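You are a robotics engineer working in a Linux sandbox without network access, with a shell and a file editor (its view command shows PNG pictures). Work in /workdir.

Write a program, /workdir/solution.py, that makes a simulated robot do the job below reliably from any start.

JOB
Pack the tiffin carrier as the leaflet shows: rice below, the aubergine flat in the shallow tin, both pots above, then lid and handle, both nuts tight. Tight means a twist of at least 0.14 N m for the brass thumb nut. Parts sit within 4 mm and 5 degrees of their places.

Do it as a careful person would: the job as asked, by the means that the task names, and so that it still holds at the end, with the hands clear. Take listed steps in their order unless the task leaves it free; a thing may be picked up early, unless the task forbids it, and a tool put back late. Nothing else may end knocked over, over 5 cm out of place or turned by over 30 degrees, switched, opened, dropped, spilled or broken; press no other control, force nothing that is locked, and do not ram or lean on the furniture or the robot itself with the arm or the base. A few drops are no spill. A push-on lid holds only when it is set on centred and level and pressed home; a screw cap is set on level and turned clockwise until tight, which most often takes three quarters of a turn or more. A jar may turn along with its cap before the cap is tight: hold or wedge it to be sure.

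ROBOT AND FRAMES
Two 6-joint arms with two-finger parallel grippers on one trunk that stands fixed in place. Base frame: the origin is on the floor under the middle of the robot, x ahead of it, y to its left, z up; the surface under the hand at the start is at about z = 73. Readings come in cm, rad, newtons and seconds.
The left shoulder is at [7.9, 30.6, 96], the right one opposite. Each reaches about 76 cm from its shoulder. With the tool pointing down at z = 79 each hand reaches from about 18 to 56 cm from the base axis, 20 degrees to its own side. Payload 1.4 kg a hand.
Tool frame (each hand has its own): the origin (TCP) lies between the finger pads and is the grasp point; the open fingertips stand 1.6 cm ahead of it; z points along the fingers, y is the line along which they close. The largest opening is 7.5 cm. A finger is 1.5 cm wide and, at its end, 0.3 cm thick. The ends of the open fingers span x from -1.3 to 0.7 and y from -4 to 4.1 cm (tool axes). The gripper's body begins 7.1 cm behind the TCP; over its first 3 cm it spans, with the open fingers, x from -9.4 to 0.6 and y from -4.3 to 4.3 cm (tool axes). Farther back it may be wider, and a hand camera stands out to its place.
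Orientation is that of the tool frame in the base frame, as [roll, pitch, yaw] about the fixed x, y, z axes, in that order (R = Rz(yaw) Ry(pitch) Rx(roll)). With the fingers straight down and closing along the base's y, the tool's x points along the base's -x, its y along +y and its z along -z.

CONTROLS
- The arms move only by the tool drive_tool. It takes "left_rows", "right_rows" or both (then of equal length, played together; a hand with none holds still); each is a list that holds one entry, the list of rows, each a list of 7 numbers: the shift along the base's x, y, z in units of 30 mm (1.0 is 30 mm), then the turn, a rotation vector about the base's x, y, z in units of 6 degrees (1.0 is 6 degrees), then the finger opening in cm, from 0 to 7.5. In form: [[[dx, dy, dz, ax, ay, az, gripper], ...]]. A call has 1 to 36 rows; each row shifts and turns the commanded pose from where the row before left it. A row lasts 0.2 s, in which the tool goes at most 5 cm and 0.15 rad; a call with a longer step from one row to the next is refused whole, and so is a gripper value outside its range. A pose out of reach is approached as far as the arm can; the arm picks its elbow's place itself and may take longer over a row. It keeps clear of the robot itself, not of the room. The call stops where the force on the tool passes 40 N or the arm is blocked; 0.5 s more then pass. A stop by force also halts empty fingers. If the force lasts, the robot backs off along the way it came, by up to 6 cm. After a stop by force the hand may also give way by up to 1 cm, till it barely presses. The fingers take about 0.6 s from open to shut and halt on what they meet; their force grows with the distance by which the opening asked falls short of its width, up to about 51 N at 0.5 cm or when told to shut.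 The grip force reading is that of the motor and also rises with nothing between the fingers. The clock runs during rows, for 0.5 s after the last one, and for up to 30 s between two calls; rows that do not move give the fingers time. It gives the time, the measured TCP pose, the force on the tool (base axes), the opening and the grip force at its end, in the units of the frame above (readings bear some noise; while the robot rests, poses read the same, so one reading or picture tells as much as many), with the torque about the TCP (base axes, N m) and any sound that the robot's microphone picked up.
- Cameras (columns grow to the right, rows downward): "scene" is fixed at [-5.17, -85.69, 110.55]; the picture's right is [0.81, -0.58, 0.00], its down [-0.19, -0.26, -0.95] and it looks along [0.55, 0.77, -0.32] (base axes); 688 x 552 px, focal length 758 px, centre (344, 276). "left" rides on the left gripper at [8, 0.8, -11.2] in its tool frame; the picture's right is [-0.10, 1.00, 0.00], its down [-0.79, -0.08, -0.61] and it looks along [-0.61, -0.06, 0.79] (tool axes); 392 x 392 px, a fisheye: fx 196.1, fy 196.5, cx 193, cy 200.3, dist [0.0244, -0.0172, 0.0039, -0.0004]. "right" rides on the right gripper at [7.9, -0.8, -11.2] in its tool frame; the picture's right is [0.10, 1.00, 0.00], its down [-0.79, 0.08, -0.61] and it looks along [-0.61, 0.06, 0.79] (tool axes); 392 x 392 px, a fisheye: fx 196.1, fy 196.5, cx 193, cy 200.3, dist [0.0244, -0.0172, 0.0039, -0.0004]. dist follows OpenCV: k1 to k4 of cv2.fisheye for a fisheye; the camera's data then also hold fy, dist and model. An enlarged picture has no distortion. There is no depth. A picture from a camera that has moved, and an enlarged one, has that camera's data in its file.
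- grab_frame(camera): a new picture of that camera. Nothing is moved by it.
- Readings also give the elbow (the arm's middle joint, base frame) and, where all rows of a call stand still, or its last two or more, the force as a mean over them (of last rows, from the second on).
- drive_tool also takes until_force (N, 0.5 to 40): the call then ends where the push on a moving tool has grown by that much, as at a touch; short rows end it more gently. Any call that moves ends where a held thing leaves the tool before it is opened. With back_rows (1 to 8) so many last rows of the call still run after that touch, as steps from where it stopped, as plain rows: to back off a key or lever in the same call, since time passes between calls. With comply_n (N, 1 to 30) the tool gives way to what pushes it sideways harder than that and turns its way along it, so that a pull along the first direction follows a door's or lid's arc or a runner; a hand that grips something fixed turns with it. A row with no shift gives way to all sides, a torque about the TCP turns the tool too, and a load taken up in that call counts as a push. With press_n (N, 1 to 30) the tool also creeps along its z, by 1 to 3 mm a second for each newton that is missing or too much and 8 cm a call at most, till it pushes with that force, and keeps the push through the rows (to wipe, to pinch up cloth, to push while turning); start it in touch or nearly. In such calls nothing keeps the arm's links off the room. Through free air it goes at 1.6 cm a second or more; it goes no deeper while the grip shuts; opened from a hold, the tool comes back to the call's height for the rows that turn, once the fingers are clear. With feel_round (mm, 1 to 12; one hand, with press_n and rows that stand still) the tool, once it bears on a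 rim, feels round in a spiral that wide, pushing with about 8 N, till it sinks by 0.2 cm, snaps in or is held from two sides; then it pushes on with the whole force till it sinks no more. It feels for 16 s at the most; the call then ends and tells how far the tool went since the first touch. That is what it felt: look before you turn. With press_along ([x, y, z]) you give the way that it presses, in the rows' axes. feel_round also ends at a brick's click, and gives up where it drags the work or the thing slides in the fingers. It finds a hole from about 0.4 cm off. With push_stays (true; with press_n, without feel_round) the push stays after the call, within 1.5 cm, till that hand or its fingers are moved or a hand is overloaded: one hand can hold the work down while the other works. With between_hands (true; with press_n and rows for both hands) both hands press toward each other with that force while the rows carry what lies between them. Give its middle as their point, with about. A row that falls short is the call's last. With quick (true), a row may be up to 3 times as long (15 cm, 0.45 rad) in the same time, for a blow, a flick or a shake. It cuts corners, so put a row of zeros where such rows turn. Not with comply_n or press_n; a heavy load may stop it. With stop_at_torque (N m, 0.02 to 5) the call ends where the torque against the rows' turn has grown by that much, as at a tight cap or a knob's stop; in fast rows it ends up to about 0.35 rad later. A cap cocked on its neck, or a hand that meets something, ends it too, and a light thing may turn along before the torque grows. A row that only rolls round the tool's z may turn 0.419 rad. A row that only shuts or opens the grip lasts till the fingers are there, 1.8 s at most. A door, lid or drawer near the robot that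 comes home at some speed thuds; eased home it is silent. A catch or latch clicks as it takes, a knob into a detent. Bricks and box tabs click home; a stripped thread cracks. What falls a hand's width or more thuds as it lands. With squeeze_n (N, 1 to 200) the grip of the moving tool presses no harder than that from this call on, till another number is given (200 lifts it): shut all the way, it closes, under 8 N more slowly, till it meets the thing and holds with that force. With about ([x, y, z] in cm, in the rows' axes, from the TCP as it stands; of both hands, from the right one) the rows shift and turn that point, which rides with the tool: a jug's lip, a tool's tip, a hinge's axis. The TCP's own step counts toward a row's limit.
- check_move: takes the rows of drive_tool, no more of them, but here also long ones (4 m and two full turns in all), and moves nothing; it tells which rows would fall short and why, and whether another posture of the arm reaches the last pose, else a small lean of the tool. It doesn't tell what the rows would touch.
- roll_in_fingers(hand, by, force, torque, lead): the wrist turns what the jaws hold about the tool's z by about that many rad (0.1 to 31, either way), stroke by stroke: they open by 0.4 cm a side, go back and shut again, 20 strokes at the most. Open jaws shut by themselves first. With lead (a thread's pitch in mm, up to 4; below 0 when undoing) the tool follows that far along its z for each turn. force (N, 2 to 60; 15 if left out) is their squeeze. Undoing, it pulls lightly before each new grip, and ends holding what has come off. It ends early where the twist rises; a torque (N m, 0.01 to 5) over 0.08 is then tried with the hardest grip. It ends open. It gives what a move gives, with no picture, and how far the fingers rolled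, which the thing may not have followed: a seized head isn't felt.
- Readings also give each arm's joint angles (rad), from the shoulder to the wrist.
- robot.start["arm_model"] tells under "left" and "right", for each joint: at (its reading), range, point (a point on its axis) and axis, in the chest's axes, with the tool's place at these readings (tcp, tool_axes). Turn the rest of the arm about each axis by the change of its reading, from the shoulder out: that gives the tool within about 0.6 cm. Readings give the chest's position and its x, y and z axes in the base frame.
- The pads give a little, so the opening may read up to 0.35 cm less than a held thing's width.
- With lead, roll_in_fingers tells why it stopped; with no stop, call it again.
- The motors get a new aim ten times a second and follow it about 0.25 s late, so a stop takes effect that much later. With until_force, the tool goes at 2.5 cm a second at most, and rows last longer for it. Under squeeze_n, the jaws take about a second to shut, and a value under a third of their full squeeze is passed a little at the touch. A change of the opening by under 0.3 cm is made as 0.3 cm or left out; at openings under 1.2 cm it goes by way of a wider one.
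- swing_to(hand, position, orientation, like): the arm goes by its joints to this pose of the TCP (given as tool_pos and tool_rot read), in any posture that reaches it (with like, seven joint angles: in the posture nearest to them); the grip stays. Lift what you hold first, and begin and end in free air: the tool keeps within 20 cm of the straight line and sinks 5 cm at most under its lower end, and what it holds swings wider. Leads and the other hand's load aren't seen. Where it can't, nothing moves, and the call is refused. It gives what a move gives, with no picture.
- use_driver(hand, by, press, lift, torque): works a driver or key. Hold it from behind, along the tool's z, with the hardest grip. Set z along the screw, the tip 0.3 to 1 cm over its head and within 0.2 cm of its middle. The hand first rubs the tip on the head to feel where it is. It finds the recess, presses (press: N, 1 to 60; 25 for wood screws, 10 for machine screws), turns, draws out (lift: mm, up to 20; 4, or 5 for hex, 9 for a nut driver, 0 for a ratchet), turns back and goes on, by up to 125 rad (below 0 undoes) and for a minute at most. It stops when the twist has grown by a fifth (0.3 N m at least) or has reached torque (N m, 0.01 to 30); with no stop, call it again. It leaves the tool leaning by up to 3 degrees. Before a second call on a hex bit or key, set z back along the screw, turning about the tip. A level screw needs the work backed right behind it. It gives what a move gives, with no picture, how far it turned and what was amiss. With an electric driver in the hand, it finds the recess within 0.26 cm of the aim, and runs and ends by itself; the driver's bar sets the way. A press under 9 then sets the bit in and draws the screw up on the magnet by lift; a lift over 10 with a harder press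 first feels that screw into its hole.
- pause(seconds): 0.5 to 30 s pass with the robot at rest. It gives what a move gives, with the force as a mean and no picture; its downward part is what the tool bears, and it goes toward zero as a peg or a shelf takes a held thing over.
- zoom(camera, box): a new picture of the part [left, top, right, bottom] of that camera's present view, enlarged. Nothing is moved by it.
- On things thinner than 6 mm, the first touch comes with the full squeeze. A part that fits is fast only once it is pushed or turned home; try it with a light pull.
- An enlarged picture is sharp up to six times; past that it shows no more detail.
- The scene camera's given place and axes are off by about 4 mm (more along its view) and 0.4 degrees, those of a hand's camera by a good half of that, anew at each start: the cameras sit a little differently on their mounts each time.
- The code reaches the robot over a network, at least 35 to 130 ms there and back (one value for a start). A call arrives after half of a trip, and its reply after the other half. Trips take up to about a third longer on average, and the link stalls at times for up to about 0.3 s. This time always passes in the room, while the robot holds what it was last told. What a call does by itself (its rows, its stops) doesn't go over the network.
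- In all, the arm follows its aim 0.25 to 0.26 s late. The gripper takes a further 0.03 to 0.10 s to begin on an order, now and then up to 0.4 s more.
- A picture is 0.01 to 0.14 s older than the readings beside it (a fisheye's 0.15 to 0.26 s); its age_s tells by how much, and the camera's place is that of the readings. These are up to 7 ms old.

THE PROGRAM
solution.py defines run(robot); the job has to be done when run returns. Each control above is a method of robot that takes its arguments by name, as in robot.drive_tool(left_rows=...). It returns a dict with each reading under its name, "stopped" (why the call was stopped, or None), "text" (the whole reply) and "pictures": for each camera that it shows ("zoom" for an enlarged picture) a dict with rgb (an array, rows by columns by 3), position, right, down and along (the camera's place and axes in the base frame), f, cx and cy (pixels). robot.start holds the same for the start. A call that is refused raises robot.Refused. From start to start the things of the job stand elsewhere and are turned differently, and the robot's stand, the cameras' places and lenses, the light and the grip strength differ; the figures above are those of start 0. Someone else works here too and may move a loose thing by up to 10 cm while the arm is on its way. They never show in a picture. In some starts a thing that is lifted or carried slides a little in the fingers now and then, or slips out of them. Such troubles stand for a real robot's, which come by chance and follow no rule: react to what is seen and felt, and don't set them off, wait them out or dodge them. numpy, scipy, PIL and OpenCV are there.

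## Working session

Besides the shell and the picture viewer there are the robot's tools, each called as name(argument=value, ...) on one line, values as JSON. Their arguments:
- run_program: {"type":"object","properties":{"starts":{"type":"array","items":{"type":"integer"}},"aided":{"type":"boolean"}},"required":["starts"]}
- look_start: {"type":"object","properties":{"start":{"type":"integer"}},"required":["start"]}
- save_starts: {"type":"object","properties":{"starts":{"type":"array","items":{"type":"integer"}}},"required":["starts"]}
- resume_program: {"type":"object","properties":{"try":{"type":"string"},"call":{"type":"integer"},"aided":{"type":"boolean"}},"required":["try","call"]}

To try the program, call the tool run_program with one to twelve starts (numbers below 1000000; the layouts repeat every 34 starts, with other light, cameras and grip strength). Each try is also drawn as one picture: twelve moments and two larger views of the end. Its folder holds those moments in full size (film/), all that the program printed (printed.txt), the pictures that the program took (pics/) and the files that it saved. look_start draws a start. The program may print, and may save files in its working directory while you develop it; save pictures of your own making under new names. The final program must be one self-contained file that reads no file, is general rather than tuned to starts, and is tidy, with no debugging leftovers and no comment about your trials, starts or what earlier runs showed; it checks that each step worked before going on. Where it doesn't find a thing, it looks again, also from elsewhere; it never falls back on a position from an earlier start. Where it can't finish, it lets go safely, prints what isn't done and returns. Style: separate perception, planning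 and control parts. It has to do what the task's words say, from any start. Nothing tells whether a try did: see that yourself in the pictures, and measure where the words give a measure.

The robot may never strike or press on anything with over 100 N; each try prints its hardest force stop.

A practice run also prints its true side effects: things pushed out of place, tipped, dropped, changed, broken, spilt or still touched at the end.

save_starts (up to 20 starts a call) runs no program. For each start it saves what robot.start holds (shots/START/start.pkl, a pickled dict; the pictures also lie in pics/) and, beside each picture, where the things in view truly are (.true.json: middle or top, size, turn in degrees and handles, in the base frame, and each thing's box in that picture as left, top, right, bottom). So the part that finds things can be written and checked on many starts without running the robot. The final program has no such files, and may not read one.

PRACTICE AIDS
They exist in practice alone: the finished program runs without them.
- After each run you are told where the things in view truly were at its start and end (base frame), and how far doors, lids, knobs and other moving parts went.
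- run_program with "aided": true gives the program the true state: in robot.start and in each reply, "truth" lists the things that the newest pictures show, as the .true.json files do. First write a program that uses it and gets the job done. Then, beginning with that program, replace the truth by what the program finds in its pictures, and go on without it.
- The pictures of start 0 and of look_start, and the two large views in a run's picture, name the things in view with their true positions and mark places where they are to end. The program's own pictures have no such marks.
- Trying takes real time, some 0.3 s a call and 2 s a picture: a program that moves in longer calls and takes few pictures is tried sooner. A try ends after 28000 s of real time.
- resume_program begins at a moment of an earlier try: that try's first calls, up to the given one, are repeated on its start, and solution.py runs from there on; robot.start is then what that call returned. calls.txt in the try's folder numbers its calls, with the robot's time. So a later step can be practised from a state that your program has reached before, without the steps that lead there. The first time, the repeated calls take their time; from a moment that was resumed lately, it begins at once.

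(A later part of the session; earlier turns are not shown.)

```bash
cd /workdir; cat src/44_plan.py src/42_grips.py
```

```text
# =============================================================================
# Planning: who takes a thing how, where it goes, and by which way
# =============================================================================

APPROACH = 4.5  # height from which a hand comes down on a loose thing
OVER_RODS = ROD_HEIGHT + 1.2
DETOUR = 4.0  # cost of setting a thing down on the way
STROKE = 7  # steps of 15 degrees through which a hand turns a nut
ON_BOARD = ((*-BOARD_HALF, BOARD_HEIGHT), BOARD_HALF)  # corners in the board's frame
BESIDE_BOARD = ((-18, -54, 0), (18, -39.5))

Move = namedtuple('Move', 'cost hand grip goal')
NO_MOVE = Move(np.inf, None, None, None)


def cheapest(moves):
    return min(moves, key=lambda move: move.cost, default=NO_MOVE)


def with_stroke(costs):
    """For each upright grip on a nut, the worst cost on a clockwise stroke from there."""
    worst = np.max([np.roll(costs, step, -2) for step in range(STROKE + 1)], axis=0)
    worst[..., 1:] = np.inf
    return worst


def shunning(hand, body, tools):
    """A cost for each of some grips that is like one that has failed."""
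    return sum(3.0 * (abs(tools - failed)[..., :3, :3].max((-2, -1)) < 0.35) * (apart(tools, failed) < 3)
               for by, failed in body.failed_grips if by is hand)


def heading(hand, tool):
    """A hand's yaw, counted without the jump at half a turn."""
    out = hand.linkage.solve(tool)[0][0]
    return out + wrap(np.arctan2(-tool[0, 1], tool[1, 1]) - out)


def leg(hand, start, end):
    """Poses along a straight line."""
    swing = heading(hand, end) - heading(hand, start)
    unswung = pose(end[:3, 3], rot(-EZ * swing) @ end[:3, :3])
    distance, angle = gap(start, unswung)
    path = []
    for share in np.linspace(0, 1, 2 + int(max(distance / 1.5, (abs(swing) + angle) / 0.12))):
        step = between(start, unswung, share)
        path.append(pose(step[:3, 3], rot(EZ * swing * share) @ step[:3, :3]))


def drawn_in(hand, tool):
    """A pose, brought toward the shoulder if that puts it in easy reach."""
    inward = unit((hand.linkage.base - tool[:3, 3]) * (1, 1, 0))
    options = np.array([pose(inward * way) @ tool for way in (0, 2, 4, -3, 7, -6, 10, 14, 18)])
    return options[np.minimum(hand.room(options), 0.1).argmax()]


def elbow_room(shape, spots, others):
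    """Seen from above, how far a shape at each of some spots is from some other placed shapes."""
    def cells(points):
        return np.round((points[..., :2] + (0, 90)) / CELL).astype(np.int32).clip(0, 599)

    free = np.ones((600, 600), np.uint8)
    for other, place in others:
        cv2.fillConvexPoly(free, cv2.convexHull(cells(carry(place, other.skin()))), 0)
    room = CELL * cv2.distanceTransform(free, cv2.DIST_L2, 5).clip(max=99)
    points = np.vstack([np.unique((shape.skin() * (2, 2, 0)).round(), axis=0) / 2, shape.face, shape.middle])
    under = cells(np.swapaxes(spots @ np.c_[points, np.ones(len(points))].T, 1, 2))
    return room[under[..., 1], under[..., 0]].min(1)


class Planner:
    """Weighs reach and clearance on what the estimate holds; it moves nothing."""

    def __init__(self, estimate, carrier):
        self.estimate, self.carrier = estimate, carrier
        self.rests = {hand: hand_pose((27, 30 * SIDES[hand.side], 100)) for hand in estimate.hands}

    def obstacles(self, hand=None, without=()):
        """What a hand has to keep clear of while the other one rests."""
        found = [(body.shape, body.pose) for body in self.estimate.things
                 if body not in without and body.parent not in self.rests]
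        found += [(hand_shape(OPEN), rest) for other, rest in self.rests.items() if hand not in (other, None)]
        if self.estimate.board.known:
            found.append((FURNITURE, self.estimate.board.pose))
        return found + [(STAND, np.eye(4))] + [(SHOULDER, pose(each.linkage.base)) for each in self.rests]

    def pick_costs(self, hand, body, place=None, without=()):
        """The cost of each grip on a thing where it is, or would be."""
        place, grips = body.pose if place is None else place, GRIPS[body.kind]
        tools = place @ grips.poses
        cameras = (backed(tools[..., None, :, :], (2.2, APPROACH)) @ hand.mount)[..., :3, 3]
        blind = sum(STAND.hides(place[:3, 3] - EX * reach, cameras.reshape(-1, 3), 0.5)
                    for reach in np.linspace(0, min(body.shape.radius, 3), 3)).reshape(cameras.shape[:3]).mean(-1)
        obstacles = self.obstacles(hand, [body, *without]) + [(body.shape, place)]
        return (descent_costs(hand, tools, APPROACH, grips.narrow, obstacles) + grips.costs + blind
                + 4 * tools[..., 2, 1] ** 2 + shunning(hand, body, tools))

    def packing(self, hand, body, goal, place=None):
        """A hand's best way to take a thing straight to its place in the carrier."""
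        grips = GRIPS[body.kind]
        costs = descent_costs(hand, self.carrier.pose @ goal @ grips.poses, OVER_RODS - goal[2, 3],
                              grips.narrow, self.obstacles(hand, [body]))
        return self.paired(hand, grips, self.pick_costs(hand, body, place), costs, goal)

    def reseating(self, hand, body, goal):
        """A hand's best way to put right, without turning it, a thing that sits badly in the carrier."""
        grips, yaw = GRIPS[body.kind], yaw_of(levelled(inverse(self.carrier.pose @ goal) @ body.pose))
        goal = goal @ turned(np.pi * round(yaw / np.pi) if body.shape.symmetry else yaw)
        costs = grips.costs + shunning(hand, body, body.pose @ grips.poses) + sum(
            descent_costs(hand, place @ grips.poses, OVER_RODS - goal[2, 3], grips.narrow, self.obstacles(hand, [body]))
            for place in (body.pose, self.carrier.pose @ goal))
        return Move(costs.min(), hand, grips.poses.reshape(-1, 4, 4)[costs.argmin()], goal)

    def stroke(self, hand, nut):
        """A hand's best stroke on a nut; the move's grip is where it begins, its goal the angle."""
        grips, obstacles = GRIPS[NUT], self.obstacles(hand, [nut])
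        pinches = grips.poses[:, 0] @ pose(0.2 * EX)  # keeps the fingers' backs off the handle
        tools = raised(nut.pose, ROD_HEIGHT - NUT_HOME - nut.local[2, 3]) @ pinches
        shut, opened = (descent_costs(hand, tools, 2.5, opening, obstacles) for opening in (grips.width, grips.wide))
        worst = np.maximum.accumulate([np.roll(shut, step) for step in range(14)])[1:]
        ends = np.maximum(opened, [np.roll(opened, step) for step in range(1, 14)])
        angles = np.arange(1, 14) * 15 * DEG
        total = worst + ends + 12 / angles[:, None]
        length, first = np.unravel_index(total.argmin(), total.shape)
        return Move(total.min(), hand, pinches[first], angles[length])

    def opening(self, hand, body, tool):
        """The opening that leaves the fingers as clear of a thing as of what stands round it."""
        grips, obstacles = GRIPS[body.kind], self.obstacles(hand, [body])

        def gaps(opening):
            centres, radii = arm_balls(hand, backed(tool, (0, 1.5, 3)), opening)
            return np.min([clearance(centres[..., None, :], radii[:, None], *other) for other in obstacles], axis=0)

        shut = gaps(grips.width) - 0.1
        return next((opening for opening in np.arange(grips.wide, grips.narrow, -0.1)
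                     if (gaps(opening) > shut.clip(max=0.4 * (opening - grips.width))).all()), grips.narrow)

    def roomiest(self, shape, goal):
        """The place near the leaflet's where a thing keeps best clear of a tin's wall and of what it holds."""
        if shape not in (ROUND, DAL_POT, CHUTNEY_POT):
            return goal
        shifts = strip(*[np.linspace(-0.6, 0.6, 31)] * 2, 0)
        room = self.carrier.shape.distance(carry(goal, ring(shape.radius, 1.0, 48)) + shifts[:, None]).min(1)
        enough = TIN_BORE - shape.radius - apart(goal, np.eye(4))
        return pose(shifts[(room.clip(max=enough) - 0.05 * np.linalg.norm(shifts, axis=1)).argmax()]) @ goal

    @staticmethod
    def paired(hand, grips, taking, leaving, goal):
        """The grip that suits both ends; the thing may arrive turned by its symmetry."""
        total = taking.min(0) + leaving.min(0)
        kind = total.argmin()
        first, last = (grips.poses[costs[:, kind].argmin(), kind] for costs in (taking, leaving))
        return Move(total[kind], hand, first, goal @ last @ inverse(first))

    def spots(self, shape, step, areas):
        """Poses in which a shape stands wholly on one of some level areas."""
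        found = []
        for (low, high), turn in itertools.product(areas, range(6 if shape.symmetry else 1)):
            half = carry(turned(turn * np.pi / 6), shape.face).max(0) + 1.0
            xs, ys = (np.arange(low[k] + half[k], high[k] - half[k], step) for k in (0, 1))
            found += [upright(x, y, low[2], turn * np.pi / 6) for x in xs for y in ys]
        return self.estimate.board.pose @ np.array(found)

    def setting_down(self, hand, body, spots, taking):
        grips, obstacles = GRIPS[body.kind], self.obstacles(hand, [body])
        return [self.paired(hand, grips, taking,
                            descent_costs(hand, spot @ grips.poses, APPROACH, grips.narrow, obstacles), spot)
                for spot in spots]

    def parking_spots(self, body, kept_free=None):
        """Some free spots on the board, in easy reach first."""
        spots = self.spots(body.shape, 1.5, [ON_BOARD, BESIDE_BOARD])
        low = [(other.shape, other.pose) for other in self.estimate.things if other not in (body, self.estimate.board)]
        tall = [(FRAME, self.carrier.pose if kept_free is None else kept_free)] if body is not self.carrier else []
        room = np.minimum(elbow_room(body.shape, spots, low), elbow_room(body.shape, spots, tall) - 1.5)
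        far = np.sort([apart(spots, pose(hand.linkage.base)) for hand in self.estimate.hands], axis=0)
        costs = (tightness(room, 0.8, 4.0) + (far[0] - 38).clip(0) / 3 + (far[1] - 40).clip(0, 15) / 4
                 + (24 + body.shape.radius - spots[:, 0, 3]).clip(0) / 3)
        chosen = []
        for _ in range(14 if body.shape.symmetry else 7):
            if np.isfinite(costs.min()):
                chosen.append(spots[costs.argmin()])
                costs[(apart(spots, chosen[-1]) < 7) & (abs(spots[:, :3, 0] @ chosen[-1][:3, 0]) > 0.8)] = np.inf
        return chosen

    def parking(self, body, goal, kept_free=None):
        """The best way to set a thing down where it can be packed from; the cost is that of both moves."""
        spots, moves = self.parking_spots(body, kept_free), []
        for hand in self.estimate.hands:
            taking = self.pick_costs(hand, body)
            if np.isfinite(taking.min()):
                moves += self.setting_down(hand, body, spots, taking)
        best = NO_MOVE
        for move in sorted(moves, key=lambda move: move.cost):
            if move.cost + 1.5 < best.cost:
                onward = min(self.packing(hand, body, goal, move.goal).cost if kept_free is None
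                             else self.pick_costs(hand, body, move.goal).min() for hand in self.estimate.hands)
                best = cheapest([best, move._replace(cost=move.cost + onward)])
        return best

    def righting(self, body):
        """The best way to set down a thing that cannot be stood level in one move.

        It is left at a slant from which it rights itself, or else where there is room to tip it further.
        """
        tilt, moves = tilt_of(body.pose), []
        spots = [spot @ turned(yaw) for spot in self.parking_spots(body) for yaw in np.arange(12) * np.pi / 6]
        slants = (tilt - np.radians([73, 0])).clip(0) if tilt > TOPPLED else (12 * DEG, 24 * DEG)
        for (extra, slant), hand in itertools.product(zip((0, 4 * DETOUR), slants), self.estimate.hands):
            tipped, taking = pose(rotation=rot(EX * slant)), self.pick_costs(hand, body)
            tipped = raised(tipped, -carry(tipped, body.shape.skin())[:, 2].min())
            if spots and taking.min() + extra < cheapest(moves).cost:
                moves += self.setting_down(hand, body, spots @ tipped, taking + extra)
        return cheapest(moves)

    def refuge(self, hand, body):
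        """Where a hand can set down what it holds, as it holds it."""
        turns = np.array([turned(yaw) for yaw in np.arange(12) * np.pi / 6])
        spots = (np.array(self.parking_spots(body))[:, None] @ turns).reshape(-1, 4, 4)
        tools = spots @ inverse(body.local)
        return spots[descent_costs(hand, tools, APPROACH, GRIPS[body.kind].narrow, self.obstacles(hand)).argmin()]

    def site_costs(self, sites, body, goal, stack):
        """For each site of the frame: the cost of packing a part, and how much the frame is in its way."""
        grips, frame, rise = GRIPS[body.kind], self.carrier.pose, OVER_RODS - goal[2, 3]
        packing, taken = np.full(len(sites), 50.0), []
        for hand in self.estimate.hands:
            taking = self.pick_costs(hand, body, without=[self.carrier])
            leaving = clearance_costs(hand, frame @ goal @ grips.poses, 0, grips.narrow, [(stack, frame)])
            usable = leaving + grips.costs < 4
            leaving = np.where(usable, leaving, np.inf) + np.zeros((len(sites), 1, 1))
            leaving[:, usable] += [reach_costs(hand, raised(site @ goal, rise) @ grips.poses[usable]) for site in sites]
            leaving = (with_stroke(leaving) if body.shape is NUT else leaving).min(1)
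            packing = np.minimum(packing, (leaving + np.minimum(taking.min(0), grips.costs + DETOUR + 1)).min(1))
            taken += [(cost, hand, grip) for cost, grip in zip(taking.ravel(), grips.poses.reshape(-1, 4, 4))]
        taken.sort(key=lambda option: option[0])
        hindrance = np.full(len(sites), np.inf if np.isfinite(taken[0][0]) else 0.0)
        for cost, hand, grip in taken[:12]:
            centres, radii = arm_balls(hand, body.pose @ grip, grips.narrow)
            centres = (centres - sites[:, None, :3, 3]) @ sites[:, :3, :3]
            if np.isfinite(cost):
                hindrance = np.minimum(hindrance, cost - taken[0][0] - 0.5
                                       + tightness(clearance(centres, radii + 0.7, PACKED, np.eye(4)), 0.1, 1.0))
        return packing, hindrance + tightness(elbow_room(FRAME, sites, [(body.shape, body.pose)]), 1.4, 2.0)

    def site(self, parts):
        """Where and which way round the frame is best packed, and what is in the way there."""
        spots = self.spots(FRAME, 2.5, [ON_BOARD])
        spots = spots[(spots[:, 0, 3] > 30) & (spots[:, 0, 3] < 45) & (abs(spots[:, 1, 3]) < 15)]
        sites = np.array([spot @ turned(yaw) for spot in (self.carrier.pose, *spots) for yaw in (0, np.pi)])
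        stack, in_way = self.carrier.shape, {}
        costs = (np.arange(len(sites)) > 1) * (DETOUR if stack is FRAME else 6 * DETOUR)
        for body, goal in parts:
            packing, hindrance = self.site_costs(sites, body, goal, stack)
            costs += packing + hindrance.clip(max=DETOUR + 1)
            in_way[body] = hindrance > DETOUR + 1
            stack = stack.joined(body.shape, goal)
        choice = costs.argmin()
        return sites[choice], [body for body in in_way if in_way[body][choice] and choice > 1]

    def route(self, hand, end):
        """The shortest clear way to a pose: up, across and down."""
        start, load, obstacles = hand.pose, self.estimate.load(hand), self.obstacles(hand)
        skin = carry(load.local, load.shape.skin()) if load else np.zeros((0, 3))

        def gaps(path):
            centres, radii = arm_balls(hand, path, hand.opening)
            centres = np.hstack([centres, skin @ np.swapaxes(path[:, :3, :3], 1, 2) + path[:, None, :3, 3]])
            return np.array([clearance(centres, np.pad(radii, (0, len(skin))), *other) for other in obstacles])

        at_ends = gaps(np.array([start, end])).T[..., None].clip(max=0.5) - 0.2
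        least_room = min(0.03, hand.room(start) - 0.02, hand.room(end) - 0.02)

        def risk(path):
            # Near its ends, a way need not be much clearer than they are.
            wanted = np.minimum(*(clear + 0.3 * apart(path, place) + 2 * abs(path - place)[:, :3, :3].max((1, 2))
                                  for clear, place in zip(at_ends, (start, end)))).clip(max=1.6)
            return 60 * (wanted - gaps(path)).max().clip(0) + 2000 * (least_room - hand.room(path)).max().clip(0)

        def length(path):
            return np.linalg.norm(np.diff(path[:, :3, 3], axis=0), axis=1).sum()

        def climbs(place):
            legs = [leg(hand, place, drawn_in(hand, backed(place, rise)) if rise else place)
                    for rise in (0, 2.5, 5, 8, 12, 16, 21) if place[2, 3] + rise < 104 or not rise]
            return [(length(path) + risk(path), path) for path in legs]

        options = []
        for (up_cost, up), (down_cost, down) in itertools.product(climbs(start), climbs(end)):
            across = leg(hand, up[-1], down[-1])
            side = unit(np.cross(EZ, (down[-1] - up[-1])[:3, 3]))
            inward = unit((hand.linkage.base - across[len(across) // 2, :3, 3]) * (1, 1, 0))
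            for bend in (0 * side, 7 * side, -7 * side, 6 * inward, 13 * inward, -6 * inward):
                bent = across.copy()
                bent[:, :3, 3] += np.outer(np.sin(np.linspace(0, np.pi, len(bent))), bend)
                options.append((up_cost + down_cost + length(bent), up, bent, down[::-1]))
        best_cost, best = np.inf, None
        for cost, up, across, down in sorted(options, key=lambda option: option[0]):
            if cost < best_cost and (total := cost + risk(across)) < best_cost:
                best_cost, best = total, np.vstack([up, across, down])
        return best if risk(best) < 100 else None

    def lookouts(self, hand, target):
        """Poses high over the table from which a hand's camera sees a point, the best first."""
        tools = np.array([hand_pose((x, y * SIDES[hand.side], 99.5), yaw * DEG, lean * DEG)
                          for x in range(22, 53, 6) for y in range(4, 50, 6)
                          for yaw in range(-90, 91, 30) for lean in (-15, 0, 15, 32)])
        cameras = tools @ hand.mount
        seen = (np.linalg.inv(tools) @ np.r_[target, 1])[:, :3]
        sight = seen - hand.mount[:3, 3]
        costs = (tightness(hand.room(tools), 0.12, 0.1) + ((np.linalg.norm(sight, axis=1) - 34) / 8) ** 2
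                 + 8 * (1 - unit(sight) @ unit(EZ - 0.25 * EX))
                 + 5 * hand_shape(OPEN).hides(hand.mount[:3, 3], seen, 1.5)
                 + 5 * STAND.hides(target, cameras[:, :3, 3], 1.5))
        order = np.argsort(costs)[:150]
        tools, costs = tools[order], costs[order]
        costs += 10 * clearance_costs(hand, tools, 0, OPEN, self.obstacles(hand))
        found = []
        for _ in range(3):
            if np.isfinite(costs.min()):
                found.append(tools[costs.argmin()])
                costs[apart(tools @ hand.mount, found[-1] @ hand.mount) < 14] = np.inf
        return found

    def watch(self, site):
        """Lets each resting hand look at the tops of the rods from the side."""
        for hand in self.rests:
            spots = np.array([(x, y * SIDES[hand.side], 99.5) for x in range(26, 56, 3) for y in range(16, 46, 3)])
            tools = np.array([hand_pose(spot, np.arctan2(*(site[:3, 3] - spot)[1::-1]), lean * DEG)
                              for spot in spots for lean in (35, 45, 55)])
            sight = unit((np.linalg.inv(tools) @ site @ (0, 0, ROD_HEIGHT + 2, 1))[:, :3] - hand.mount[:3, 3])
            costs = (tightness(hand.room(tools), 0.12, 0.1) + ((apart(tools, site) - 30) / 3) ** 2
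                     + 10 * (-0.4 - sight[:, 0]).clip(0))
            self.rests[hand] = tools[costs.argmin()]


# =============================================================================
# Planning: grips, and the room that a hand needs
# =============================================================================

OPEN = 7.5
ROOMY = 2.0  # more clearance than this is of no further use
BRUSH = 20.0  # cost of a move that leaves no clearance
LEANS = (0, 11, -11, 22, -22, 33, -30, 44)
SLOPE_LEANS = (*LEANS, 56, 68, -43, -56)  # for things that may hang over an edge


class Grips:
    """The ways to hold a shape, as tool poses in its frame.

    `poses[turn, kind]` runs over the turns that leave the shape looking the
    same. Each of `spots` is (pose, cost) of the top of what the fingers pinch;
    they go `depth` below it. They open to between `narrow` and `wide`.
    """

    def __init__(self, shape, width, squeeze, depth, spots, offset=0.2, slack=1.4, leans=LEANS):
        self.width, self.squeeze, self.depth = width, squeeze, depth
        self.narrow, self.wide = width + slack, min(width + 2.0, OPEN)
        tip, *corners, _ = FINGER[0]
        kinds, costs = [], []
        for (spot, cost), lean in itertools.product(spots, np.radians(leans)):
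            tool = hand_pose((0, 0, 0), 0, lean) @ pose((offset, 0, depth / 2 - tip))
            lowest = carry(tool, [(x, 0, tip) for x in corners])[:, 2].min()
            kinds.append(spot @ raised(tool, -depth - min(lowest, -0.2)))
            costs.append(cost + 3 * lean ** 2)
        turns = np.linspace(0, 2 * np.pi, shape.symmetry or 24, endpoint=False)
        self.poses = np.array([turned(yaw) for yaw in turns])[:, None] @ np.array(kinds)
        self.costs = np.array(costs)


def on_top(height):
    return [(pose(EZ * height), 0.0)]


def wall_grips(tin, depth):
    wall = pose((0, (TIN_RADIUS + TIN_BORE) / 2, tin.height))
    return Grips(tin, 0.25, 200, depth,
                 [(turned(aside) @ wall @ turned(flip), 1.5 * abs(aside))
                  for aside in np.radians([0, 12, -12, 26, -26, 45, -45, 62, -62]) for flip in (0, np.pi)], 0.4)


GRIPS = {
    FRAME: Grips(FRAME, 0.6, 200, 4.0, [(at_rod(1, ROD_HEIGHT) @ turned(yaw), 5 * np.cos(yaw) ** 2)
                                        for yaw in np.arange(0, 2 * np.pi, 15 * DEG)], 0.6),
    RICE_TIN: wall_grips(RICE_TIN, 1.4),
    SHALLOW_TIN: wall_grips(SHALLOW_TIN, 2.0),
    DEEP_TIN: wall_grips(DEEP_TIN, 2.2),
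    ROUND: Grips(ROUND, 4.75, 3.5, 1.35, on_top(1.7), slack=0.7, leans=(*SLOPE_LEANS, 90)),
    **{pot: Grips(pot, 5.6, 15, 1.9, on_top(3.37), slack=0.7, leans=SLOPE_LEANS) for pot in (DAL_POT, CHUTNEY_POT)},
    LID: Grips(LID, 2.6, 25, 1.3, on_top(2.43)),
    BAR: Grips(BAR, 1.5, 30, 2.0, [(pose(EZ * BAR_GRIP, rot(EX * roll)) @ pose(EZ * (1.5 if abs(roll) > 1 else 0.8)),
                                    4 * abs(roll)) for roll in np.radians([0, 15, -15, 30, -30, 86, -86, 97, -97])]),
    NUT: Grips(NUT, 2.5, 20, 1.15, on_top(1.6), 0.1, leans=(*SLOPE_LEANS, 90, -90, 150, -136, 180)),
}


@cache
def hand_balls(opening):
    """Centres in the tool's frame and radii of balls that fill the gripper.

    They grow with the distance from the fingertips, as the doubt about them does.
    """
    sections = np.array(FINGER[::-1]).T
    balls = []
    for z in (1.42, 1.0, 0.55, 0.1, -0.4, -0.9, -1.5, -2.2, -3.0, -3.9, -4.8, -5.8):
        back, front, thick = (np.interp(z, sections[0], values) for values in sections[1:])
        balls += [(x, end * (opening + thick) / 2, z, thick / 2) for end in ENDS
                  for x in np.linspace(back + thick / 2, front - thick / 2, 3 if z > -1 else 5)]
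    balls += [(x, y, -7.7, 1.1) for x in np.linspace(-8.3, -0.5, 5) for y in np.linspace(-3.4, 3.4, 4)]
    balls += [(-4.4, 0, z, 3.2) for z in (-11, -14, -17, -20)]
    balls += [(x, 0, -12.8, 0.7) for x in (0.5, 2.5, 4.5, 6.5)] + [(8.8, 0, -12.5, 2.3)]
    balls = np.array(balls)
    return balls[:, :3], balls[:, 3] + 0.03 * np.linalg.norm(balls[:, [0, 2]] - (0, 1.5), axis=1)


def arm_balls(hand, tools, opening):
    """Centres and radii of balls that fill a hand, its wrist and the forearm's lower half at some tool poses."""
    centres, radii = hand_balls(round(opening, 1))
    _, axes, points = hand.linkage.solve(tools)
    elbow, wrist = points[..., 2, :], points[..., 3, :]
    links = [points[..., 4, :] - 4.5 * axes[..., 4, :], *(wrist + share * (elbow - wrist) for share in (0, 0.2, 0.4))]
    centres = centres @ np.swapaxes(tools[..., :3, :3], -1, -2) + tools[..., None, :3, 3]
    return np.concatenate([centres, np.stack(links, -2)], -2), np.r_[radii, 4.2, 4.5, 4.0, 4.0]


def clearance(centres, radii, shape, place):
    """How far each set of balls stays from a shape at some place."""
    points = carry(inverse(place), centres)
    radii = np.broadcast_to(radii, points.shape[:-1])
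    gaps = np.full(radii.shape, ROOMY)
    near = ((np.hypot(points[..., 0], points[..., 1]) < shape.radius + radii + ROOMY)
            & (points[..., 2] < shape.height + radii + ROOMY))
    if near.any():
        gaps[near] = np.minimum(shape.distance(points[near]) - radii[near], ROOMY)
    return gaps.min(-1)


def tightness(room, least, scale):
    """A cost that grows as some room runs out."""
    return np.where(room > least, scale / np.maximum(room, least), np.inf)


def reach_costs(hand, tools):
    return tightness(hand.room(tools), 0.05, 0.15)


def backed(tools, rise):
    """Tool poses, lifted by one height or many along the way by which a hand comes down.

    That way leans off the robot's stand, and ends square to the line along which the fingers close.
    """
    rise = np.asarray(rise, float)[..., None]
    off_stand, closing = 0.6 * ramp(tools[..., :1, 3], STAND_X + 6, STAND_X + 3) * EX, tools[..., :3, 1]
    level = closing * (1, 1, 0) / (1 - closing[..., 2:] ** 2).clip(0.1)
    aside = -level * ((EZ + off_stand) * closing).sum(-1, keepdims=True)
    shift = EZ * rise + off_stand * rise.clip(max=8) + aside * rise.clip(max=3)
    return tools + (shift @ np.eye(3, 4))[..., None] * (0, 0, 0, 1)


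def clearance_costs(hand, tools, rise, opening, obstacles):
    """Brushing against something is dear, but not ruled out."""
    balls = arm_balls(hand, backed(tools[..., None, :, :], np.linspace(0, rise, 1 + int(rise / 4))), opening)
    room = np.array([clearance(*balls, *obstacle).min(-1) for obstacle in obstacles])
    brushing = np.where(room > -0.35, BRUSH + 40 * (0.06 - room).clip(0), np.inf)
    return (np.minimum(tightness(room, 0.06, 0.35), brushing) - 0.35 / ROOMY).sum(0)


def descent_costs(hand, tools, rise, opening, obstacles):
    """The cost of coming down by `rise` to each of some tool poses."""
    costs = np.maximum(reach_costs(hand, tools), reach_costs(hand, backed(tools, rise)))
    within = np.isfinite(costs)
    costs[within] += clearance_costs(hand, tools[within], rise, opening, obstacles)
    return costs
```

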